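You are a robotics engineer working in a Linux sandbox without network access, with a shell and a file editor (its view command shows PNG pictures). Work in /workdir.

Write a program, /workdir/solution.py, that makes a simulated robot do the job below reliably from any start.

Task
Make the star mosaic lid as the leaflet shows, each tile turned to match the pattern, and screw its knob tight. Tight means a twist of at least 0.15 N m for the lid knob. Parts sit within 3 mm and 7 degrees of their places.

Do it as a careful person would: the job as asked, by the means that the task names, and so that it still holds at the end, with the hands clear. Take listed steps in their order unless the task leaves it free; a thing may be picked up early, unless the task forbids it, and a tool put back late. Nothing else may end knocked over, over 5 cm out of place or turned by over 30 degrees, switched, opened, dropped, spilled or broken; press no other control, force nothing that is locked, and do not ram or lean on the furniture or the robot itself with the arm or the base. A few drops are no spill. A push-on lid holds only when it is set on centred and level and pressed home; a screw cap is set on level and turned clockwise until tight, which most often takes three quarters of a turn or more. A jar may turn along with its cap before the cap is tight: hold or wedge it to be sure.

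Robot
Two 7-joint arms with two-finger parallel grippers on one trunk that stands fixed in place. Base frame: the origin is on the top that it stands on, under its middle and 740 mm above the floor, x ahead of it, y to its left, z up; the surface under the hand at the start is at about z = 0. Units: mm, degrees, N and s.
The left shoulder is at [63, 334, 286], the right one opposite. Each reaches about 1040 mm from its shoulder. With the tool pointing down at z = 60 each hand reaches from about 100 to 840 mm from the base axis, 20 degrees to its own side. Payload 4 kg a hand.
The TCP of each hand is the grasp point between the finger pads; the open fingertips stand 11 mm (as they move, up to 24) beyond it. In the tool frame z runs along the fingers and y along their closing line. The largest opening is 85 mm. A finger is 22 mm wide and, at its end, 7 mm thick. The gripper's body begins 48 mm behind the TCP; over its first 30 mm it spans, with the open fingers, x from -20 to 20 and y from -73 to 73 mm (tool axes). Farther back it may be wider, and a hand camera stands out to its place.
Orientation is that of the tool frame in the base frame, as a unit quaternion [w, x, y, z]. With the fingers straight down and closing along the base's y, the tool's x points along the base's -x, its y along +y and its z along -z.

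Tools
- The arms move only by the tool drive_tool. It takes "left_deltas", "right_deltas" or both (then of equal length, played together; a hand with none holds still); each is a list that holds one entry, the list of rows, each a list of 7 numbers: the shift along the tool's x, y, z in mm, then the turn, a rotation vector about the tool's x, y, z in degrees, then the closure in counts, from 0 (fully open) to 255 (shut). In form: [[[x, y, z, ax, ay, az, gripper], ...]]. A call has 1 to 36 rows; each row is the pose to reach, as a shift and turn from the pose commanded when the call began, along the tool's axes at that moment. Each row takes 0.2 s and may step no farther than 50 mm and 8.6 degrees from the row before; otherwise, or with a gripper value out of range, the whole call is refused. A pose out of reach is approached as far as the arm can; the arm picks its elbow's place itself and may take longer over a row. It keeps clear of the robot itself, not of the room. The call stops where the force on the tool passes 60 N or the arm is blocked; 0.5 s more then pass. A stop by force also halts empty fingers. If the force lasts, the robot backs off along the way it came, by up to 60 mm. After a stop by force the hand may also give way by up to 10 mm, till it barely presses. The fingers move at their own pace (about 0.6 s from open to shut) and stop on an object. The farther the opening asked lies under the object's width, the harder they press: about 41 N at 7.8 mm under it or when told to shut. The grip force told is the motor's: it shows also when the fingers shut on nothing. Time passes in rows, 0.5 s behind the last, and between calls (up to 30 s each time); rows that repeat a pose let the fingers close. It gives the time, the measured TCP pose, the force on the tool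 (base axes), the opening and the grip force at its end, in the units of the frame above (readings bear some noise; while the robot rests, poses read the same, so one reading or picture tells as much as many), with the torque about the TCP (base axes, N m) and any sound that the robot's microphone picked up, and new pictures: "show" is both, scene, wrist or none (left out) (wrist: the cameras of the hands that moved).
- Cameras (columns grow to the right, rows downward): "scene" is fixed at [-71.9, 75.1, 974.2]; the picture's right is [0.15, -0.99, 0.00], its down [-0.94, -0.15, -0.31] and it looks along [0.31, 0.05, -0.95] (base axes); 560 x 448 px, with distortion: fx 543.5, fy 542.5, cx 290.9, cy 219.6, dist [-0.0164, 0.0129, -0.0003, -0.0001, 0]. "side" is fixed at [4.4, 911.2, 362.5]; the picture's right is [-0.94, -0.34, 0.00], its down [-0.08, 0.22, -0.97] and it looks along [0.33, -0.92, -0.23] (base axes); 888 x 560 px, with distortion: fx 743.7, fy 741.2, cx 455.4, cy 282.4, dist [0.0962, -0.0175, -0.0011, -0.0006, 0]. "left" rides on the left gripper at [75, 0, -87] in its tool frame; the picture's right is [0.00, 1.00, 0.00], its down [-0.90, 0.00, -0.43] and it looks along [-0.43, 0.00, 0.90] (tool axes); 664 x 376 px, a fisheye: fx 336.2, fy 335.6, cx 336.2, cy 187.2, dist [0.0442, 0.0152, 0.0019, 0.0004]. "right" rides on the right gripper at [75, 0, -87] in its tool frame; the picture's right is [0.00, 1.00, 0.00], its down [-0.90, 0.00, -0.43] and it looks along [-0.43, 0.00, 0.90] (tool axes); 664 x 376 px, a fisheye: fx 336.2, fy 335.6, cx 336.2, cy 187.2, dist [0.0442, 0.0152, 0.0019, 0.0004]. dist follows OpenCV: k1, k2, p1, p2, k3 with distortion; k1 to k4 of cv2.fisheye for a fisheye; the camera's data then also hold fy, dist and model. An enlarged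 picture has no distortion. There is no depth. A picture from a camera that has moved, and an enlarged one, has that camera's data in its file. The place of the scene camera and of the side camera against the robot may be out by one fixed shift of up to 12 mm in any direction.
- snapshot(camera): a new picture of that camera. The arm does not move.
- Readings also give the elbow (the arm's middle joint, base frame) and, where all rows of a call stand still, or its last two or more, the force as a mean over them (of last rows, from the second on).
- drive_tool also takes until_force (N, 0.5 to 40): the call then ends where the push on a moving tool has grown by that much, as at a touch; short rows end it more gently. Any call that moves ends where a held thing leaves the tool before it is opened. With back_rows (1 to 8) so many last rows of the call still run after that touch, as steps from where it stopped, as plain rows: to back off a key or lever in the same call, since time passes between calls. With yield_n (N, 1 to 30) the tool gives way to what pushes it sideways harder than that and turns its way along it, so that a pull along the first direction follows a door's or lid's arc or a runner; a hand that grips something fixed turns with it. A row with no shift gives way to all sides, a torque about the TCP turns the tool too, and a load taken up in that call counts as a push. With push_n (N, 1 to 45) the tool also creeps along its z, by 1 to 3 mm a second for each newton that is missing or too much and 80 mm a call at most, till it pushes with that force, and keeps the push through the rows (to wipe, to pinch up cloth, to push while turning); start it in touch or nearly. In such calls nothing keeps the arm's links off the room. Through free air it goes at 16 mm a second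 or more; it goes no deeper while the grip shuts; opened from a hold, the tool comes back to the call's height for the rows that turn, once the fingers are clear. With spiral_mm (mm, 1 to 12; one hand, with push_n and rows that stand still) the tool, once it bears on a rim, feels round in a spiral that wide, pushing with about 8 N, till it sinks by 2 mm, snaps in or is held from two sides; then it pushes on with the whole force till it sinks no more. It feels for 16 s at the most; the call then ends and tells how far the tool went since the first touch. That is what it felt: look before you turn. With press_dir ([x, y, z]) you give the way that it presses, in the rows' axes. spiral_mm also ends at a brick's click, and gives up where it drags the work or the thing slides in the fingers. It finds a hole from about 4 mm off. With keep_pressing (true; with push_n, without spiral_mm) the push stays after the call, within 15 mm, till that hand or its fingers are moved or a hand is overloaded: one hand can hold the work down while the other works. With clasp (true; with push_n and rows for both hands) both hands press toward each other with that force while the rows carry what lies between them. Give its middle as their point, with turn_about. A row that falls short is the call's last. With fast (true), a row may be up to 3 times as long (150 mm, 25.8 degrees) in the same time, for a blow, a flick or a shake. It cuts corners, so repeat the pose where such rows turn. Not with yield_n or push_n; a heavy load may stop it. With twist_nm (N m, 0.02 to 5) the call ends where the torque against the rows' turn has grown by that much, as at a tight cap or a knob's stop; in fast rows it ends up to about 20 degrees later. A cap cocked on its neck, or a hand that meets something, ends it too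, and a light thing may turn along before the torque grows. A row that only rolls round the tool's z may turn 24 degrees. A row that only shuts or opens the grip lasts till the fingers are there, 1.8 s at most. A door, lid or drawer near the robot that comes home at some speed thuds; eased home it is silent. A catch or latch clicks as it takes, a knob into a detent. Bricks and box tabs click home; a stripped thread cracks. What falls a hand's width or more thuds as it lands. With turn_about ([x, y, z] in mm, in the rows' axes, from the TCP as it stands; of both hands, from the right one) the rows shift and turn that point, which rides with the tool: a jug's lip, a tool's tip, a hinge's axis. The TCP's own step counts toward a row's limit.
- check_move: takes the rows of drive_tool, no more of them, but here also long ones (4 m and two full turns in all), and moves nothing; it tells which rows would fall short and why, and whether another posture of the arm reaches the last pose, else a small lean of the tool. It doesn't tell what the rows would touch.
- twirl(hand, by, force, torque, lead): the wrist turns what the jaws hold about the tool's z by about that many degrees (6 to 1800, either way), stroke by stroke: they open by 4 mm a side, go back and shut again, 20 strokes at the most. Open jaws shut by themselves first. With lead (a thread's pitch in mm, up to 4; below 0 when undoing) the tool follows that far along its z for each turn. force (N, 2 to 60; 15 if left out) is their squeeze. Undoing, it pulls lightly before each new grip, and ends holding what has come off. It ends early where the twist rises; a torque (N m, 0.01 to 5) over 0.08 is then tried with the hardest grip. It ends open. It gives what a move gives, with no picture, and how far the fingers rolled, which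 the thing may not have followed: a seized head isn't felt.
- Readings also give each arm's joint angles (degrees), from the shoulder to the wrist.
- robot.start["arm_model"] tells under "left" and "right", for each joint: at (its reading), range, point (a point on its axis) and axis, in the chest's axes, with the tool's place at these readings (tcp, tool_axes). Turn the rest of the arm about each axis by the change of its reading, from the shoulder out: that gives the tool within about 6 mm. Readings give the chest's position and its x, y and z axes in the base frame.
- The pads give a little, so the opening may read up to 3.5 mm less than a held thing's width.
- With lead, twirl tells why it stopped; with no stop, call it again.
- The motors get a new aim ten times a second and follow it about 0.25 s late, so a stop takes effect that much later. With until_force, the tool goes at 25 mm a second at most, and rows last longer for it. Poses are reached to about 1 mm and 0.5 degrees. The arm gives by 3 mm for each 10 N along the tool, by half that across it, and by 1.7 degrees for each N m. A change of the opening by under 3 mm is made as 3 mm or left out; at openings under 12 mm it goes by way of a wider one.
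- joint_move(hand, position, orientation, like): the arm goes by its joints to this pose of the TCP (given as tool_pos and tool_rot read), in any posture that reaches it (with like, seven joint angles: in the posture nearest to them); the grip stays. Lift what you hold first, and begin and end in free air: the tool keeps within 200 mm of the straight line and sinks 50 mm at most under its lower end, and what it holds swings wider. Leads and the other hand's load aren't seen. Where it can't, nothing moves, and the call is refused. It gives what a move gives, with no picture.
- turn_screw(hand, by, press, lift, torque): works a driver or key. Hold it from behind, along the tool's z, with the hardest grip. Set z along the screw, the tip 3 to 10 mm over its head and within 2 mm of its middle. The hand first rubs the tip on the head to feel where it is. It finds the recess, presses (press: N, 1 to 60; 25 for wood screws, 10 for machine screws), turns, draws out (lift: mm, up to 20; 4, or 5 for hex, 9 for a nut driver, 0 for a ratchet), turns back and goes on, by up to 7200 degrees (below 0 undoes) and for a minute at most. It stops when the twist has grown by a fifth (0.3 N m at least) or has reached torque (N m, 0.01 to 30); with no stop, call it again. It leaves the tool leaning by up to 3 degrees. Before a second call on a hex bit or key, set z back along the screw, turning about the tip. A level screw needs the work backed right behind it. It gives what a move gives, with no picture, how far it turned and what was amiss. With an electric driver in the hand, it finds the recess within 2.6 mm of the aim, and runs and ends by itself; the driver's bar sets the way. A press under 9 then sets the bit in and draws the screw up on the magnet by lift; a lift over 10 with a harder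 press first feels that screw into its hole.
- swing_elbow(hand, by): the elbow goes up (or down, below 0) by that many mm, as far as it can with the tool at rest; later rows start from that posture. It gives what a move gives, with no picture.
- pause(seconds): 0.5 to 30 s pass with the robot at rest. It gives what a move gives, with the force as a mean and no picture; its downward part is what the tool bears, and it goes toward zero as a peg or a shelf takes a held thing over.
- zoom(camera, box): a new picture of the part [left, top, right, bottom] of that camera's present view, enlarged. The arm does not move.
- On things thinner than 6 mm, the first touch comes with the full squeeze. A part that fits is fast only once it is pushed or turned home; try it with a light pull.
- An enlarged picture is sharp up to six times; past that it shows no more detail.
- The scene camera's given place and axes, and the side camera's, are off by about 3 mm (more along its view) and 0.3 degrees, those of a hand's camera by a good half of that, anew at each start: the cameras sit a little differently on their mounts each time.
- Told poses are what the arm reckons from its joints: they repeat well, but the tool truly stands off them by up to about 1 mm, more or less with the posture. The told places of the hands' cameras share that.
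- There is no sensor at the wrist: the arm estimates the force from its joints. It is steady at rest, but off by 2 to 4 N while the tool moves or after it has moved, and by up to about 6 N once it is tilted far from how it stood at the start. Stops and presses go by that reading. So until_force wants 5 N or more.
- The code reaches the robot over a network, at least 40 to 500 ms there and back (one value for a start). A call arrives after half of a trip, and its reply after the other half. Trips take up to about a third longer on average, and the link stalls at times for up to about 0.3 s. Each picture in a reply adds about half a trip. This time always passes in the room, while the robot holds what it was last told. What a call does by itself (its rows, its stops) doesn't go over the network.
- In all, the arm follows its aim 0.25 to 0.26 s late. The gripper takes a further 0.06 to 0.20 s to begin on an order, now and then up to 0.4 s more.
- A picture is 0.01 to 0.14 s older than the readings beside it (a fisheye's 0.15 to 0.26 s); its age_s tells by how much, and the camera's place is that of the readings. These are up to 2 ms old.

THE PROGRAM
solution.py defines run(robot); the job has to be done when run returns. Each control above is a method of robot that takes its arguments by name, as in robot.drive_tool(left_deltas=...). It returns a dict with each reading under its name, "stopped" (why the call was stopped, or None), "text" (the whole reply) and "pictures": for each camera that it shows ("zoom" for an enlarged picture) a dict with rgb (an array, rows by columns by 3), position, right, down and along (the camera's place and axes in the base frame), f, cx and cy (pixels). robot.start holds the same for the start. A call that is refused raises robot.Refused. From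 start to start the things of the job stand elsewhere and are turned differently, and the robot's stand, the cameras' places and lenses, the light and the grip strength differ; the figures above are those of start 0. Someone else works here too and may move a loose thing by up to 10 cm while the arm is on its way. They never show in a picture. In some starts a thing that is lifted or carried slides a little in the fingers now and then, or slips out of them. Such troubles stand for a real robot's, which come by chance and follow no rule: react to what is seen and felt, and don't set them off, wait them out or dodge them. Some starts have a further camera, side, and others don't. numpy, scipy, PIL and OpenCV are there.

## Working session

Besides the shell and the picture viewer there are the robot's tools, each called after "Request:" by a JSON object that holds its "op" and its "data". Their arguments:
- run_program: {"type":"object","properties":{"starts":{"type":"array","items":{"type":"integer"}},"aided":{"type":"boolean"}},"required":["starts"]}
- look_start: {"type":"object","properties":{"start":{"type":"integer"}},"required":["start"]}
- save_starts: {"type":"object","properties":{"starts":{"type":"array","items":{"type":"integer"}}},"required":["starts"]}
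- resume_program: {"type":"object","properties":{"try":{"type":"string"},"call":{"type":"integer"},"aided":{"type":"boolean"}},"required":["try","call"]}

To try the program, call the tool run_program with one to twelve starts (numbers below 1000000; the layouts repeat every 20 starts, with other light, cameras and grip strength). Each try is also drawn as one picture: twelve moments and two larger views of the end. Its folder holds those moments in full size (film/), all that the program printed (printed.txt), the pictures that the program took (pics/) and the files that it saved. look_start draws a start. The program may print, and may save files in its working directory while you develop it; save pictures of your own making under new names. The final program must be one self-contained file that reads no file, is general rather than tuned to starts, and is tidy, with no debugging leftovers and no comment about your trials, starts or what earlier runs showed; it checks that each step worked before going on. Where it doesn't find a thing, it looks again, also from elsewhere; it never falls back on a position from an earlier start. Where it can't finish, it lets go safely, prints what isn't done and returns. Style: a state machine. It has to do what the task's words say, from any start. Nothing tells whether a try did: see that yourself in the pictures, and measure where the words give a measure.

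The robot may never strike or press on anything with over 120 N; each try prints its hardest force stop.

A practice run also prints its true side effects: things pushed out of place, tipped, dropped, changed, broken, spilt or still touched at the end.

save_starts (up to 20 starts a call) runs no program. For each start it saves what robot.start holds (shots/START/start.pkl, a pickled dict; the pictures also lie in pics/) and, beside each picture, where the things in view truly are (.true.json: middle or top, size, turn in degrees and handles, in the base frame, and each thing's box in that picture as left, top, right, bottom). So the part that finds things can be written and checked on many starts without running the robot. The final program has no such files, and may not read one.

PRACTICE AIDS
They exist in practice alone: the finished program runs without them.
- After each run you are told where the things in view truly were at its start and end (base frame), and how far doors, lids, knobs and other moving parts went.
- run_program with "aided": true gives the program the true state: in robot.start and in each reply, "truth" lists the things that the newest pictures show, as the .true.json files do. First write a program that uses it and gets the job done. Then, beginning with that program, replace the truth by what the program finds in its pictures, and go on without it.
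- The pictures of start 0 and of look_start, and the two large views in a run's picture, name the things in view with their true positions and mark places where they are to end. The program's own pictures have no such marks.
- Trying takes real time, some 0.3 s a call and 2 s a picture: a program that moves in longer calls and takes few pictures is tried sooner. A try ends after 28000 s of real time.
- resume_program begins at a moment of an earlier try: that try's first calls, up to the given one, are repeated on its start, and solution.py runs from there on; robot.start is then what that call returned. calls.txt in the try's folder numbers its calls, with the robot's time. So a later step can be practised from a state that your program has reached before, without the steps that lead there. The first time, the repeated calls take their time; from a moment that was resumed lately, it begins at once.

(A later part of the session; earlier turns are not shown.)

```bash
cd /workdir && ls . src dev runs && cat src/a_geometry.py src/b_parts.py
```

```text
.:
dev
pics
runs
shots
solution.py
src
start0
sumtruth.py

dev:
base.py
cal.pkl
ex1.py
ex2.py
ex3.py
ex4.py
geo.py
mont.py
t_cal.py
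t_col.py
t_fit.py
t_tune.py
v0.py
vis.py

runs:
002_start3
003_start3
004_start13
004_start15
004_start17
004_start3
005_start3

src:
a_geometry.py
b_parts.py
c_vision.py
"""Builds the star mosaic lid in the leaflet's order and screws its knob tight.

Poses are 4 x 4 matrices, lengths mm, angles degrees. The lid's frame has its
origin at the foot of the stud, x away from the robot, y to the left and z up.
A part's frame has its origin in the middle of its underside.
"""
from dataclasses import dataclass

import cv2
import numpy as np
from numpy.linalg import inv, norm
from scipy.optimize import least_squares
from scipy.spatial.transform import Rotation


# ---------------------------------------------------------------- geometry

def frame(position=(0, 0, 0), axes=None):
    pose = np.eye(4)
    pose[:3, 3] = position
    if axes is not None:
        pose[:3, :3] = axes
    return pose


def twist(v):
    """The pose of a shift v[:3] and a rotation vector v[3:]."""
    return frame(v[:3], Rotation.from_rotvec(v[3:], degrees=True).as_matrix())


def untwist(pose):
    return np.r_[pose[:3, 3], Rotation.from_matrix(pose[:3, :3]).as_rotvec(degrees=True)]


def level(x, y, z, yaw=0.0):
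    return twist((x, y, z, 0, 0, yaw))


def upright(x, y, z, yaw=0.0):
    """A tool pose with the fingers down; at yaw 0 the camera is on the robot's side."""
    return level(x, y, z, yaw) @ np.diag([-1.0, 1.0, -1.0, 1.0])


def shifted(pose, by):
    return frame(by) @ pose


def carry(pose, points):
    return np.asarray(points, float) @ pose[:3, :3].T + pose[:3, 3]


def yaw_of(pose):
    return np.degrees(np.arctan2(-pose[0, 1], pose[1, 1]))


def tilt_of(pose):
    return np.degrees(np.arccos(np.clip(pose[2, 2], -1, 1)))


def wrap(angle, period=360.0):
    return (angle + period / 2) % period - period / 2


def circle(centre, radius, count, first=0.0, last=360.0):
    """Points on a level arc, and the tangents there."""
    a = np.radians(first + (np.arange(count) + 0.5) * (last - first) / count)
    out = np.c_[np.cos(a), np.sin(a), np.zeros(count)]
    return np.asarray(centre, float) + radius * out, np.cross((0, 0, 1), out)


def segment(start, end, step):
    """Points on a straight edge, and the tangents there."""
    start, along = np.asarray(start, float), np.subtract(end, start)
    count = int(norm(along) / step)
    share = (np.arange(count)[:, None] + 0.5) / count
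    return start + share * along, np.tile(along / norm(along), (count, 1))


def sides(hx, hy, z):
    corners = [(hx, -hy, z), (hx, hy, z), (-hx, hy, z), (-hx, -hy, z)]
    return list(zip(corners, corners[1:] + corners[:1]))


def rectangle(hx, hy, z, step):
    return join(segment(a, b, step) for a, b in sides(hx, hy, z))


def join(curves):
    return tuple(np.concatenate(column) for column in zip(*curves))


@dataclass
class Box:
    pose: np.ndarray
    low: tuple
    high: tuple

    def corners(self):
        grid = np.meshgrid(*zip(self.low, self.high))
        return carry(self.pose, np.stack(grid, -1).reshape(-1, 3))

    def hides(self, eye, points):
        """Which of the points lie behind the box, seen from the eye."""
        start = carry(inv(self.pose), eye)
        ray = carry(inv(self.pose), points) - start + 1e-9
        a, b = (self.low - start) / ray, (self.high - start) / ray
        enter, leave = np.minimum(a, b).max(1), np.maximum(a, b).min(1)
        return (enter < leave) & (enter < 1)

    def distance(self, points):
        local = carry(inv(self.pose), points)
        return norm(np.maximum(0, np.maximum(self.low - local, local - self.high)), axis=-1)


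# ---------------------------------------------------------------- the kit

MAT, GREEN, RED, YELLOW, BLUE, WOOD, GREY, PLAIN = range(8)

BLANK_THICKNESS = 12.0
LID_Z_GUESS = 39.0
STUD_HEIGHT = 33.0
PEG_LENGTH = 7.0
TILE_PITCH = 30.3
BAR_OUT, BAR_ALONG, PEG_OUT = 52.6, 7.12, 32.0
HOLES = np.array([carry(level(0, 0, 0, yaw), (BAR_OUT, BAR_ALONG + side * PEG_OUT, 0))
                  for yaw in (0, 90, 180, 270) for side in (1, -1)])


def head_outlines(centres, radius, half_height, eye):
    """The upper outlines of egg-shaped match heads, seen from the eye."""
    size = np.array([radius, radius, half_height])
    sight = (eye - centres) / size
    across = np.cross(sight, (1e-4, 0, 1))
    up = np.cross(across, sight)
    across, up = (v[:, None] / norm(v, axis=1)[:, None, None] for v in (across, up))
    a = np.radians(np.arange(18, 180, 36))[:, None]
    points = centres[:, None] + size * (across * np.cos(a) + up * np.sin(a))
    tangents = size * (up * np.cos(a) - across * np.sin(a))
    tangents /= norm(tangents, axis=2, keepdims=True)
    return points.reshape(-1, 3), tangents.reshape(-1, 3)


def foot_outlines(hx, hy, eye):
    """The lower edges of those faces of a block that look at the eye."""
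    facing = (eye[0] - hx, eye[1] - hy, -eye[0] - hx, -eye[1] - hy)
    return [segment(a, b, 1.0) for (a, b), lead in zip(sides(hx, hy, 0), facing) if lead > 12]


def patch(points, colour, weight):
    """Rows of x, y, z, colour and weight: where a thing shows which colour."""
    count = len(points)
    return np.c_[points, np.broadcast_to(colour, count), np.full(count, weight / count)]


class Kind:
    """A kind of part: its size, its outline from a point of view, and its colours."""
    name = ""
    half = (0.0, 0.0)
    height = 0.0
    symmetry = 360          # the turn after which it looks the same; 0 if round
    grips = (0, 90, 180, 270)   # the tool's yaws, against the part's, that hold it
    hangs = 0.0             # how far pegs stand out below its underside
    rest = 0.0              # its underside's height over the mat as it is laid out

    @property
    def width(self):
        return 2 * self.half[1]

    def box(self, pose, margin=0.0):
        hx, hy = self.half
        return Box(pose, (-hx - margin, -hy - margin, 0.3),
                   (hx + margin, hy + margin, self.height + margin))


class Tile(Kind):
    half, height = (15.0, 15.0), 14.0

    def __init__(self, name, symmetry, colour_at):
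        self.name, self.symmetry = name, symmetry
        cells = [(i, j) for i in range(-4, 5) for j in range(-4, 5) if colour_at(i, j) is not None]
        self.heads = np.array([(i * 30 / 9, j * 30 / 9, 11.9) for i, j in cells])
        self.colours = np.r_[patch(self.heads + (0, 0, 1), [colour_at(*c) for c in cells], 0.75),
                             patch(rectangle(17.5, 17.5, 13, 3)[0], PLAIN, 0.25)]

    def outline(self, eye):
        return join([head_outlines(self.heads, 1.62, 2.0, eye)] + foot_outlines(14.95, 14.95, eye))


class Bar(Kind):
    name, half, height, symmetry = "frame bar", (52.5, 7.0), 25.0, 180
    grips, hangs, rest = (0, 180), PEG_LENGTH, 8.0

    def __init__(self):
        self.heads = np.array([((i - 16.5) * 3.088, y, 22.9) for i in range(34) for y in (-5.95, 5.95)]
                              + [(x, y, 22.9) for x in (-51.4, 51.4) for y in (-3, 0, 3)])
        self.colours = np.r_[patch(self.heads + (0, 0, 1), RED, 0.5),
                             patch(rectangle(47, 2, 24, 3)[0], WOOD, 0.3),
                             patch(rectangle(55.5, 10.5, 24, 3)[0], PLAIN, 0.2)]

    def outline(self, eye):
        return join([head_outlines(self.heads, 1.48, 2.0, eye)] + foot_outlines(52.4, 6.95, eye))


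class Round(Kind):
    """A turned part; its rims are given as radius, height, and first and last
    angle of their visible arcs, counted from the side of the eye."""
    symmetry = 0

    def __init__(self, name, radius, height, rims, colours):
        self.name, self.half, self.height = name, (radius, radius), height
        self.rims, self.colours = rims, np.concatenate(colours)

    def outline(self, eye):
        bearing = np.degrees(np.arctan2(eye[1], eye[0]))
        return join(circle((0, 0, z), r, int(r * (b - a) / 35), bearing + a, bearing + b)
                    for r, z, a, b in self.rims)


def ring(radius, z):
    return circle((0, 0, z), radius, 24)[0]


BAR = Bar()
CENTRE = Tile("centre tile", 90, lambda i, j: None if max(abs(i), abs(j)) <= 1 else BLUE)
POINT = Tile("point tile", 360, lambda i, j: RED if 2 * abs(j) <= 4 - i else GREEN)
CORNER = Tile("corner tile", 360, lambda i, j: YELLOW if i + j <= 0 else GREEN)
COLLAR = Round("collar", 9.0, 10.0,
               [(9.0, 1, -70, 70), (9.0, 9, 110, 250), (3.45, 10, 0, 360), (8.0, 10, -70, 70)],
               [patch(ring(6, 10), WOOD, 0.5), patch(ring(15, 10), MAT, 0.5)])
KNOB = Round("knob", 13.0, 18.0, [(12.97, 0.4, -65, 65), (12.97, 12.0, 0, 360)],
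             [patch(np.r_[ring(5, 15), ring(10.5, 15)], RED, 0.65), patch(ring(19, 15), PLAIN, 0.35)])
KINDS = (BAR, CENTRE, POINT, CORNER, COLLAR, KNOB)

BLANK_COLOURS = np.r_[
    patch(np.r_[rectangle(57, 57, 0, 4)[0], rectangle(30, 30, 0, 8)[0]], WOOD, 0.5),
    patch(np.concatenate([carry(level(0, 0, 0, yaw), [(x, y, 0) for x in (64, 70) for y in (-56, -50, 50, 56)]
                                + [(77, y, 0) for y in range(-30, 31, 10)])
                          for yaw in (0, 90, 180, 270)]), MAT, 0.5)]


def blank_outline(eye):
    return join([circle(hole, 3.2, 20) for hole in HOLES]
                + [rectangle(60, 60, 0, 3), circle((0, 0, STUD_HEIGHT), 1.97, 20)])
```

```bash
cd /workdir && cat src/c_vision.py && cat dev/base.py
```

```text
# ---------------------------------------------------------------- vision

# log(red / green) and log(blue / green) of the colours MAT to GREY
CHROMA = np.array([(-0.75, -0.30), (-1.20, -0.90), (1.30, -0.25), (0.15, -1.25),
                   (-0.85, 0.90), (0.30, -0.45), (0.0, 0.0)], np.float32)


def camera_pose(picture):
    axes = np.column_stack([picture[key] for key in ("right", "down", "along")])
    return frame(picture["position"], Rotation.from_matrix(axes).as_matrix())


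def chroma(rgb):
    logs = np.log(rgb + 6.0)
    return logs[..., (0, 2)] - logs[..., 1:2]


class View:
    """A picture, the true pose of its camera, and the boxes that block its sight."""

    def __init__(self, picture, mount_error=np.eye(4), cast=(0.0, 0.0), blocks=()):
        self.picture, self.cast, self.blocks = picture, np.float32(cast), list(blocks)
        self.rgb = picture["rgb"].astype(np.float32)
        self.told = camera_pose(picture)
        self.pose = self.told @ mount_error
        self.eye = self.pose[:3, 3]
        self._shares = None

    def project(self, points):
        return project(self.picture, self.pose, points)

    def shows(self, pixels, margin=2):
        size = np.array(self.rgb.shape[1::-1])
        return ((pixels > margin) & (pixels < size - 1 - margin)).all(-1)

    def sees(self, points, blocks=()):
        seen = self.shows(self.project(points))
        for box in [*self.blocks, *blocks]:
            seen &= ~box.hides(self.eye, points)
        return seen

    def shares(self):
        """For each pixel, how far it is of each colour, MAT to PLAIN."""
        if self._shares is None:
            tint = chroma(cv2.GaussianBlur(self.rgb, (0, 0), 1.2)) - self.cast
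            cost = np.stack([((tint - centre) ** 2).sum(-1) for centre in CHROMA], -1)
            odds = np.exp((cost.min(-1, keepdims=True) - cost) / 0.12)
            odds /= odds.sum(-1, keepdims=True)
            self._shares = np.dstack([odds, odds[..., (MAT, WOOD, GREY)].sum(-1)])
        return self._shares


def project(lens, pose, points):
    local = carry(inv(pose), points)
    flat = local[..., :2] / np.maximum(local[..., 2:], 1e-3)
    r = norm(flat, axis=-1, keepdims=True) + 1e-9
    if lens.get("model") == "fisheye":
        angle = np.arctan(r)
        flat = flat * angle / r * np.polyval([*lens["dist"][::-1], 1], angle ** 2)
    elif lens.get("model") == "radial":
        flat = flat * np.polyval([lens["dist"][1], lens["dist"][0], 1], np.minimum(r, 1.2) ** 2)
    return flat * (lens["f"], lens.get("fy", lens["f"])) + (lens["cx"], lens["cy"])


def sample(image, pixels):
    """The image's values at a two-dimensional array of pixel positions."""
    return cv2.remap(image, pixels.astype(np.float32), None, cv2.INTER_LINEAR,
                     borderMode=cv2.BORDER_REPLICATE)


def find_edges(view, points, tangents, reach):
    """Seeks the nearest clear edge across each outline point: gives the points'
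    pixels, their normals, the edges' offsets along these, and their clarity."""
    pixels = view.project(points)
    along = view.project(points + 0.2 * tangents) - pixels
    along /= norm(along, axis=1, keepdims=True) + 1e-9
    normals = np.c_[along[:, 1], -along[:, 0]]
    steps = np.arange(-reach - 2, reach + 3)
    line = pixels[:, None] + steps[:, None] * normals[:, None]
    profile = sum(sample(view.rgb, line + k * along[:, None]) for k in (-1.5, 0, 1.5)) / 3
    slope = norm(profile[:, 2:] - profile[:, :-2], axis=2)
    light = norm(profile[:, 2:] + profile[:, :-2], axis=2) / 2 + 25
    peak = (slope[:, 1:-1] >= slope[:, 2:]) & (slope[:, 1:-1] > slope[:, :-2])
    merit = np.minimum(slope / light, 0.6)[:, 1:-1] * peak * np.exp(-(steps[2:-2] / reach) ** 2)
    row, best = np.arange(len(points)), merit.argmax(1)
    a, b, c = (slope[row, best + k] for k in range(3))
    offsets = steps[best + 2] + np.clip((a - c) / 2 / np.minimum(a - 2 * b + c, -1e-6), -0.5, 0.5)
    return pixels, normals, offsets, np.clip((merit[row, best] - 0.03) / 0.12, 0, 1)


def fit_outline(view, outline, guess, spread, reach=1.2, blocks=()):
    """Moves an outline onto the picture's edges, which lie within reach (mm) of
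    it; spread tells how far each of the pose's six values may be off.
    Gives the pose and the share of the visible outline that found its edge."""
    points, tangents = outline(carry(inv(guess), view.eye))
    seen = view.sees(carry(guess, points), blocks)
    if seen.sum() < 30:
        return guess, 0.0
    points, tangents = points[seen], tangents[seen]
    scale = view.picture["f"] / carry(inv(view.pose), guess[:3, 3])[2]
    stiffness = 1 / np.square(spread)
    pose = guess
    for span in np.geomspace(max(reach * scale, 3), 2, 6).round().astype(int):
        pixels, normals, offsets, clarity = find_edges(
            view, carry(pose, points), tangents @ pose[:3, :3].T, span)
        slopes = np.stack([((view.project(carry(pose @ twist(0.1 * e), points)) - pixels) * normals).sum(1)
                           for e in np.eye(6)], 1) / 0.1
        gone, step = untwist(inv(guess) @ pose), np.zeros(6)
        for _ in range(4):
            weight = clarity / (1 + ((offsets - slopes @ step) / (0.25 * span)) ** 2)
            step = np.linalg.solve(slopes.T @ (slopes * weight[:, None]) + np.diag(stiffness),
                                   slopes.T @ (weight * offsets) - stiffness * gone)
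        pose = pose @ twist(step)
    return pose, float(np.mean(clarity * (abs(offsets - slopes @ step) < max(1.0, 0.09 * scale))))


def colour_match(view, colours, poses, blocks=()):
    """How well the picture's colours fit a thing at each of the poses, 0 to 1."""
    colours = colours[view.sees(carry(poses[len(poses) // 2], colours[:, :3]), blocks)]
    if len(colours) < 8:
        return np.zeros(len(poses))
    pixels = view.project(np.stack([carry(pose, colours[:, :3]) for pose in poses]))
    pixels = np.clip(pixels.round().astype(int), 0, np.array(view.rgb.shape[1::-1]) - 1)
    found = view.shares()[pixels[..., 1], pixels[..., 0], colours[:, 3].astype(int)]
    return found @ colours[:, 4] / colours[:, 4].sum()


def search(view, colours, symmetry, z, centre, half, least, step=1.0):
    """Finds a thing that stands at the height z within half (x, y) of the centre
    by its colours. Gives (match, pose) of each find, the best first."""
    radius = int(norm(colours[:, :2], axis=1).max() / step) + 2
    xs, ys = (c + step * np.arange(-int(h / step) - radius, int(h / step) + radius + 1)
              for c, h in zip(centre, half))
    top = z + np.average(colours[:, 2], weights=colours[:, 4])
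    grid = np.dstack([*np.meshgrid(xs, ys, indexing="ij"), np.full((len(xs), len(ys)), top)])
    pixels = view.project(grid)
    seen = view.sees(grid.reshape(-1, 3)).reshape(grid.shape[:2]).astype(np.float32)
    used = np.unique(colours[:, 3].astype(int))
    maps = {c: cv2.GaussianBlur(sample(view.shares()[..., c], pixels) * seen, (0, 0), 0.7) for c in used}
    turns = np.arange(0, symmetry or 1, np.degrees(3.0 / radius))
    matches = []
    for yaw in turns:
        cells = (carry(level(0, 0, 0, yaw), colours[:, :3])[:, :2] / step).round().astype(int) + radius
        kernel = np.zeros((PLAIN + 1, 2 * radius + 1, 2 * radius + 1), np.float32)
        np.add.at(kernel, (colours[:, 3].astype(int), *cells.T), colours[:, 4])
        matches.append(sum(cv2.matchTemplate(maps[c], kernel[c], cv2.TM_CCORR) for c in used))
    best, which = np.max(matches, 0), np.argmax(matches, 0)
    peaks = (best >= least) & (best >= cv2.dilate(best, np.ones((int(24 / step) | 1,) * 2)))
    finds = [(float(best[i, j]), level(xs[i + radius], ys[j + radius], z, turns[which[i, j]]))
             for i, j in zip(*np.nonzero(peaks))]
    return sorted(finds, key=lambda find: -find[0])


def fit_part(view, kind, guesses, spread, blocks=()):
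    """Fits a part from each guess. Gives the best pose, and how well its outline
    and its colours fit the picture."""
    spread = np.array(spread, float)
    if not kind.symmetry:
        spread[5] = 0.01
    own = kind.colours[~np.isin(kind.colours[:, 3], (PLAIN, MAT))]
    fits = [fit_outline(view, kind.outline, guess, spread, blocks=blocks) for guess in guesses]
    fits = [(pose, edges, colour_match(view, own, [pose], blocks)[0]) for pose, edges in fits]
    return max(fits, key=lambda fit: fit[1] + fit[2])


def around(pose, xs=(0,), ys=(0,), zs=(0,), yaws=(0,)):
    return [pose @ level(x, y, z, yaw) for x in xs for y in ys for z in zs for yaw in yaws]


def polish(view, kind, pose):
    """Sharpens a find of search: first by its colours, then by its outline."""
    span = np.arange(-2, 2.1, 0.5)
    turns = np.arange(-3, 3.1) * 35 / kind.half[0] ** 1.15 if kind.symmetry else (0,)
    poses = around(pose, span, span, yaws=turns)
    match = colour_match(view, kind.colours, poses)
    best = np.argsort(match)[-12:]
    pose = pose @ twist(np.mean([untwist(inv(pose) @ poses[i]) for i in best], 0))
    return fit_part(view, kind, around(pose, (-1, 0, 1), (-1, 0, 1)), (2, 2, 1, 0.1, 0.1, 3))


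import numpy as np, cv2, json, pickle
from scipy.spatial.transform import Rotation as Rot

def quat2R(q):
    return Rot.from_quat([q[1], q[2], q[3], q[0]]).as_matrix()
def R2quat(R):
    x, y, z, w = Rot.from_matrix(R).as_quat()
    return [float(w), float(x), float(y), float(z)]
DOWN = np.diag([-1.0, 1.0, -1.0])
def Rz(d): return Rot.from_euler('z', d, degrees=True).as_matrix()
def down(yaw, pitch=0.0):
    return Rz(yaw) @ DOWN @ Rot.from_euler('y', pitch, degrees=True).as_matrix()

class Arm:
    def __init__(s, robot, side):
        s.r, s.side = robot, side
        st = robot.start
        s.p = np.array(st[side + '_tool_pos'], float); s.R = quat2R(st[side + '_tool_rot']); s.g = 0
        s.last = st
    def note(s, o):
        s.last = o
        s.mp = np.array(o[s.side + '_tool_pos']); s.mR = quat2R(o[s.side + '_tool_rot'])
        return o
    def go(s, p=None, R=None, g=None, step=40, astep=8, hold=0, **kw):
        p = s.p if p is None else np.array(p, float); R = s.R if R is None else R
        g = s.g if g is None else g
        while True:
            d = s.R.T @ (p - s.p); rv = Rot.from_matrix(s.R.T @ R).as_rotvec(degrees=True)
            n = max(1, int(np.ceil(max(np.linalg.norm(d) / step, np.linalg.norm(rv) / astep))))
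            m = min(n, 36 - hold)
            rows = [[*(d * (i + 1) / n), *(rv * (i + 1) / n), g] for i in range(m)]
            rows += [rows[-1]] * hold
            rows = [[float(v) for v in r[:6]] + [int(r[6])] for r in rows]
            o = s.note(s.r.drive_tool(**{s.side + '_deltas': [rows]}, **kw))
            s.g = g
            if o['stopped']:
                s.p, s.R = s.mp.copy(), s.mR.copy()
                return o
            s.p = s.p + s.R @ (d * m / n); s.R = s.R @ Rot.from_rotvec(rv * m / n, degrees=True).as_matrix()
            if m == n: return o

def keep(name, pic, extra=None):
    pickle.dump({'pic': pic, 'extra': extra}, open(name + '.pkl', 'wb'))
    cv2.imwrite(name + '.png', pic['rgb'][:, :, ::-1])
```

```bash
cd /workdir && cat dev/ex4.py && cat dev/t_cal.py && sed -n 1,200p dev/v0.py && cat dev/ex3.py
```

```text
def run(robot):
    L, R = Arm(robot, 'left'), Arm(robot, 'right')
    L.go([330, 380, 300])
    rng = np.random.default_rng(0)
    log = []
    def rows(A, pts, **kw):
        rr = [[*map(float, A.R.T @ (np.array(p) - A.p)), 0, 0, 0, 0] for p in pts]
        o = A.note(robot.drive_tool(**{A.side + '_deltas': [rr]}, **kw)); A.p = np.array(pts[-1], float); return o
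    def err(A, t, Rt): return np.r_[A.mp - t, Rot.from_matrix(A.mR @ Rt.T).as_rotvec(degrees=True)]
    for mode in ['direct', 'detour', 'detour_slow', 'dither', 'up']:
        for k in range(6):
            t = np.array([272, 25, 130]) + rng.uniform(-30, 30, 3) * [1, 1, .3]; Rt = down(rng.choice([0, -90]))
            R.go(t + [0, 0, 10], Rt); R.go(t, hold=1)
            e = [err(R, t, Rt)]
            R.note(robot.pause(seconds=0.5)); e.append(err(R, t, Rt))
            for it in range(4):
                c = R.p - e[-1][:3]
                if mode == 'direct': rows(R, [c, c])
                if mode == 'detour': rows(R, [c + [2, 2, 2], c, c])
                if mode == 'detour_slow': rows(R, [c + np.array([2, 2, 2]) * s for s in (1, .7, .4, .2, .1, 0, 0)])
                if mode == 'dither': rows(R, [c + np.array([1, 1, 1]) * s for s in (1.5, -1, .7, -.5, .3, 0, 0)])
                if mode == 'up': rows(R, [c + [0, 0, 3], c, c])
                e.append(err(R, t, Rt))
            log.append((mode, np.array(e)))
    for step in (0.5, 2, 6):
        for k in range(2):
            t = np.array([272, 25, 160.]) + rng.uniform(-30, 30, 3) * [1, 1, 0]; R.go(t, down(0), hold=1); e = []
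            for i in range(10):
                R.go(R.p - [0, 0, step]); e.append(err(R, R.p, R.R))
            log.append((f'descend{step}', np.array(e)))
    pickle.dump(log, open('log.pkl', 'wb'))
import sys; sys.path.insert(0,'dev')
from v0 import *
np.set_printoptions(precision=2,suppress=True,linewidth=160)
HOLES=[carry(place(0,0,0,a),(52.5,y,0)) for a in (0,90,180,270) for y in (39.25,-24.75)]
def blank(eye):
    parts=[ring(h,3.3,20) for h in HOLES]
    for a in (0,90,180,270):
        T=place(0,0,0,a); parts.append(line(carry(T,(60,-60,0)),carry(T,(60,60,0)),30))
    return join(parts)
for s,B0 in [(3,(272,25)),(13,(272,25)),(15,(272,75)),(17,(272,25))]:
    C=[];Tl=[];hs=[]
    for k in range(13):
        v=View(load(f'runs/004_start{s}/cal{k}.pkl')['pic'])
        best=None
        for dx in (-3,0,3):
          for dy in (-3,0,3):
            T,info=fit(v,blank,place(B0[0]+dx,B0[1]+dy,37,0),[5,5,3,1,1,2],(8,6,4,3,2,2))
            if best is None or info['good']>best[1]['good']: best=T,info
        T,info=best
        C.append(inv(T)@v.pose); Tl.append(v.told)
        if s==3: print(k,untwist(T),round(info['good'],2), 'hole res',np.median(info['res'][:160]).round(2),'edge',np.median(info['res'][160:]).round(2))
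        if s==3 and k==0: cv2.imwrite('pics/m.png',show(v,info))
    def res(x,full=False):
        B=place(*B0,37)@twist(x[:6]); E=twist(x[6:])
        r=np.array([untwist(inv(B)@t@E@inv(c)) for t,c in zip(Tl,C)])
        return r if full else (r*[1,1,1,3,3,3]).ravel()
    x=least_squares(res,np.zeros(12)).x
    print('start',s,'B',x[:6],'E',x[6:]); print(res(x,True).T)
import numpy as np, cv2, pickle
from scipy.spatial.transform import Rotation
from scipy.optimize import least_squares
def frame(p=(0,0,0), R=None):
    T=np.eye(4); T[:3,3]=p
    if R is not None: T[:3,:3]=R
    return T
def spin(v): return Rotation.from_rotvec(v,degrees=True).as_matrix()
def twist(v): return frame(v[:3],spin(v[3:]))
def untwist(T): return np.r_[T[:3,3],Rotation.from_matrix(T[:3,:3]).as_rotvec(degrees=True)]
def place(x,y,z,yaw=0): return frame((x,y,z),spin((0,0,yaw)))
def carry(T,P): return np.asarray(P,float)@T[:3,:3].T+T[:3,3]
inv=np.linalg.inv
class View:
    def __init__(s,pic,mount=np.eye(4)):
        s.img=pic['rgb'].astype(np.float32)
        axes=Rotation.from_matrix(np.column_stack([pic['right'],pic['down'],pic['along']])).as_matrix()
        s.told=frame(pic['position'],axes); s.pose=s.told@mount
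        s.f=pic['f']; s.c=np.array([pic['cx'],pic['cy']])
    def project(s,P):
        Q=carry(inv(s.pose),P); return s.c+s.f*Q[...,:2]/Q[...,2:]
    def sample(s,uv,img=None):
        img=s.img if img is None else img
        sh=uv.shape[:-1]; m=uv.reshape(-1,sh[-1],2).astype(np.float32)
        return cv2.remap(img,m,None,cv2.INTER_LINEAR,borderMode=cv2.BORDER_REPLICATE).reshape(*sh,-1)
    def inside(s,uv,m=3):
        h,w=s.img.shape[:2]
        return (uv[...,0]>m)&(uv[...,1]>m)&(uv[...,0]<w-1-m)&(uv[...,1]<h-1-m)
def ring(c,r,n,a0=0,a1=360):
    a=np.radians(a0+(np.arange(n)+.5)*(a1-a0)/n); d=np.c_[np.cos(a),np.sin(a),0*a]
    return np.asarray(c,float)+r*d, np.c_[-d[:,1],d[:,0],0*a]
def line(a,b,n):
    a,b=np.array(a,float),np.array(b,float); t=(np.arange(n)+.5)[:,None]/n
    return a+t*(b-a), np.tile((b-a)/np.linalg.norm(b-a),(n,1))
def join(parts): return tuple(np.concatenate(x) for x in zip(*parts))
def find_edges(view,P,D,reach):
    u=view.project(P); t=view.project(P+0.2*D)-u; t/=np.linalg.norm(t,axis=1,keepdims=True)+1e-9
    n=np.c_[t[:,1],-t[:,0]]
    k=np.arange(-reach-2,reach+3)
    prof=sum(view.sample(u[:,None]+k[None,:,None]*n[:,None]+j*t[:,None]) for j in (-1.5,0,1.5))/3
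    g=np.linalg.norm(prof[:,2:]-prof[:,:-2],axis=2)
    lev=np.linalg.norm(prof[:,2:]+prof[:,:-2],axis=2)/2+25
    peak=(g[:,1:-1]>=g[:,2:])&(g[:,1:-1]>g[:,:-2])
    sc=np.minimum(g/lev,0.6)[:,1:-1]*peak*np.exp(-.5*(k[2:-2]/(0.7*reach))**2)
    i=sc.argmax(1); r=np.arange(len(P)); a,b,c=g[r,i],g[r,i+1],g[r,i+2]
    off=k[i+2]+np.clip(.5*(a-c)/np.minimum(a-2*b+c,-1e-6),-.5,.5)
    w=np.clip((sc[r,i]-.03)/.12,0,1)*view.inside(u,reach/2)
    return u,n,off,w
def fit(view,outline,T,sigma,reaches=(10,6,4,3,2,2)):
    T0=T.copy(); sigma=np.array(sigma,float)
    for reach in reaches:
        P,D=outline(carry(inv(T),view.pose[:3,3]))
        u,n,off,w=find_edges(view,carry(T,P),D@T[:3,:3].T,reach)
        J=np.stack([((view.project(carry(T@twist(.1*e),P))-u)*n).sum(1)/.1 for e in np.eye(6)],1)
        gone=untwist(inv(T0)@T); x=np.zeros(6)
        for _ in range(4):
            k=w/(1+((off-J@x)/(0.25*reach))**2)
            H=J.T@(J*k[:,None])+np.diag(1/sigma**2)
            x=np.linalg.solve(H,J.T@(k*off)-gone/sigma**2)
        T=T@twist(x)
    res=off-J@x
    return T,dict(u=u,n=n,off=off,w=w,res=res,P=P,good=float((w*(abs(res)<1.2)).sum()/max(1,view.inside(u).sum())))
def show(view,info,gamma=.6,s=1):
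    im=(255*(view.img/255)**gamma).astype(np.uint8)[:,:,::-1].copy()
    im=cv2.resize(im,None,fx=s,fy=s,interpolation=cv2.INTER_CUBIC)
    for u,w,r in zip(info['u'],info['w'],info['res']):
        cv2.circle(im,tuple(int(16*((v+.5)*s-.5)) for v in u),16,(255,255,255) if w>.3 and abs(r)<1.2 else (255,0,255),-1,cv2.LINE_AA,4)
    return im
def load(f): return pickle.load(open(f,'rb'))
def topview(view,c,z,hx,hy,res):
    xs=c[0]+hx-np.arange(int(2*hx/res))*res; ys=c[1]+hy-np.arange(int(2*hy/res))*res
    X,Y=np.meshgrid(xs,ys,indexing='ij')
    return view.sample(view.project(np.dstack([X,Y,np.full_like(X,z)])))
HOLES=np.array([carry(place(0,0,0,a),(52.5,y,0)) for a in (0,90,180,270) for y in (39.25,-24.75)])
def blank(eye):
    parts=[ring(h,3.35,20) for h in HOLES]
    for a in (0,90,180,270):
        T=place(0,0,0,a); parts.append(line(carry(T,(60,-60,0)),carry(T,(60,60,0)),30))
    return join(parts)
def heads(C,r,h,eye,n=10):
    s=np.array([r,r,h]); v=(eye-C)/s; v/=np.linalg.norm(v,axis=1,keepdims=True)
    a=np.cross(v,(1e-4,0,1)); a/=np.linalg.norm(a,axis=1,keepdims=True); b=np.cross(a,v)
    t=(np.arange(n)+.5)*2*np.pi/n
    Q=a[:,None]*np.cos(t)[:,None]+b[:,None]*np.sin(t)[:,None]
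    D=(b[:,None]*np.cos(t)[:,None]-a[:,None]*np.sin(t)[:,None])*s
    k=Q[...,2]>0.02
    return (C[:,None]+Q*s)[k],D[k]/np.linalg.norm(D[k],axis=1,keepdims=True)
def foot(hx,hy,eye,step=1.0):
    out=[]
    for sx in (1,-1):
        if sx*eye[0]>hx+12: out.append(line((sx*hx,-hy,0),(sx*hx,hy,0),int(2*hy/step)))
        if sx*eye[1]>hy+12: out.append(line((-hx,sx*hy,0),(hx,sx*hy,0),int(2*hx/step)))
    return out
G=(np.arange(9)-4)*30/9
PAR=dict(r=1.6,h=2.3,top=14,half=15,pitch=1)
def tile(eye):
    C=np.array([(x*PAR['pitch'],y*PAR['pitch'],PAR['top']-PAR['h']) for x in G for y in G])
    return join([heads(C,PAR['r'],PAR['h'],eye)]+foot(PAR['half'],PAR['half'],eye))
def arcs(eye,rings):
    a=np.degrees(np.arctan2(eye[1],eye[0]))
    return join([ring((0,0,z),r,n,a+a0,a+a1) for r,z,a0,a1,n in rings])
KN=dict(r=12.95,h=14.0); CO=dict(r=8.95,c=1.0,b=3.5,t=8.0)
def knob(eye): return arcs(eye,[(KN['r'],0,-65,65,40),(KN['r'],KN['h'],0,360,100)])
def collar(eye): return arcs(eye,[(CO['r'],CO['c'],-70,70,40),(CO['r'],10-CO['c'],110,250,40),(CO['b'],10,0,360,30),(CO['t'],10,-70,70,20)])
def calib(s,B0):
    C=[];Tl=[]
    for k in range(13):
        v=View(load(f'runs/004_start{s}/cal{k}.pkl')['pic'])
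        T,info=max((fit(v,blank,place(B0[0]+dx,B0[1]+dy,37,0),[5,5,3,1,1,2],(8,6,4,3,2,2)) for dx in (-3,0,3) for dy in (-3,0,3)),key=lambda r:r[1]['good'])
        C.append(inv(T)@v.pose); Tl.append(v.told)
    def res(x):
        B=place(*B0,39)@twist(x[:6]); E=twist(x[6:])
        r=np.array([untwist(inv(B)@t@E@inv(c)) for t,c in zip(Tl,C)])
        return np.r_[(r*[1,1,1,3,3,3]).ravel(),x[2]*10]
    x=least_squares(res,np.zeros(12)).x
    return place(*B0,39)@twist(x[:6]),twist(x[6:])
def tool(ex,side='right'):
    q=ex[side+'_tool_rot']; return frame(ex[side+'_tool_pos'],Rotation.from_quat([*q[1:],q[0]]).as_matrix())
def short(o, s):
    return (o['clock'], o[s+'_tool_pos'], o[s+'_tool_rot'], o[s+'_wrist_force'], o[s+'_gripper_width'], o[s+'_finger_force'], o[s+'_joint angles'], o['stopped'])
def shot(robot, A, name, box):
    z = robot.zoom(camera=A.side, box=box)
    keep(name, z['pictures']['zoom'], {k: v for k, v in A.last.items() if k != 'pictures'})
def run(robot):
    L, R = Arm(robot, 'left'), Arm(robot, 'right')
    T = robot.start['truth']
    c = np.array([t for t in T if t['name'] == 'centre tile'][0]['centre'])
    B = c + [-10, 193, 3]
    L.go([330, 380, 300])
    k = 0
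    for yaw, dz, off, pitch in [(0, 75, 0, 0), (0, 150, 0, 0), (-45, 75, 0, 0), (-90, 75, 0, 0), (-135, 75, 0, 0), (-180, 75, 0, 0), (-180, 150, 0, 0), (-90, 75, 30, 0), (0, 75, 30, 0), (0, 100, 0, 20), (0, 100, 0, -20), (0, 75, 0, 0)]:
        o = R.go(B + [off, off, dz], down(yaw, pitch), hold=1); print(short(o, 'right'))
        shot(robot, R, f'cal{k}', [170, 10, 500, 340]); k += 1
    for name, pos, top, g, depth in [('centre', c, 41, 110, 7), ('corner', c + [0, 68, 0], 41, 110, 3), ('point', c + [70, 0, 0], 41, 110, 7), ('collar', c + [125, 228, 0], 37, 140, 7), ('knob', c + [125, 158, 0], 45, 110, 12)]:
        x, y = pos[:2]
        R.go([x, y, 110], down(0), g=g, hold=1)
        shot(robot, R, f'pre_{name}', [240, 110, 430, 300])
        R.go([x, y, top - depth + 23.7], step=15, hold=1)
        o = R.go(g=255, hold=2); print(name, short(o, 'right'))
        shot(robot, R, f'grip_{name}', [270, 180, 400, 310])
        o = R.go([x, y, 100], step=10); print(name, short(o, 'right'))
        shot(robot, R, f'held_{name}', [270, 180, 400, 310])
        o = R.go([x, y, 125], step=10)
        o = R.go(B + [-30, -30, 88]); print(name, short(o, 'right'))
        shot(robot, R, f'over_{name}', [270, 180, 400, 310])
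        R.go([x, y, 125])
        R.go([x, y, top - depth + 24], step=15, hold=1)
        R.go(g=g, hold=2)
        R.go([x, y, 110])
    o = R.go(B + [0, 0, 75], g=0); print(short(o, 'right'))
    shot(robot, R, f'cal{k}', [170, 10, 500, 340])
```

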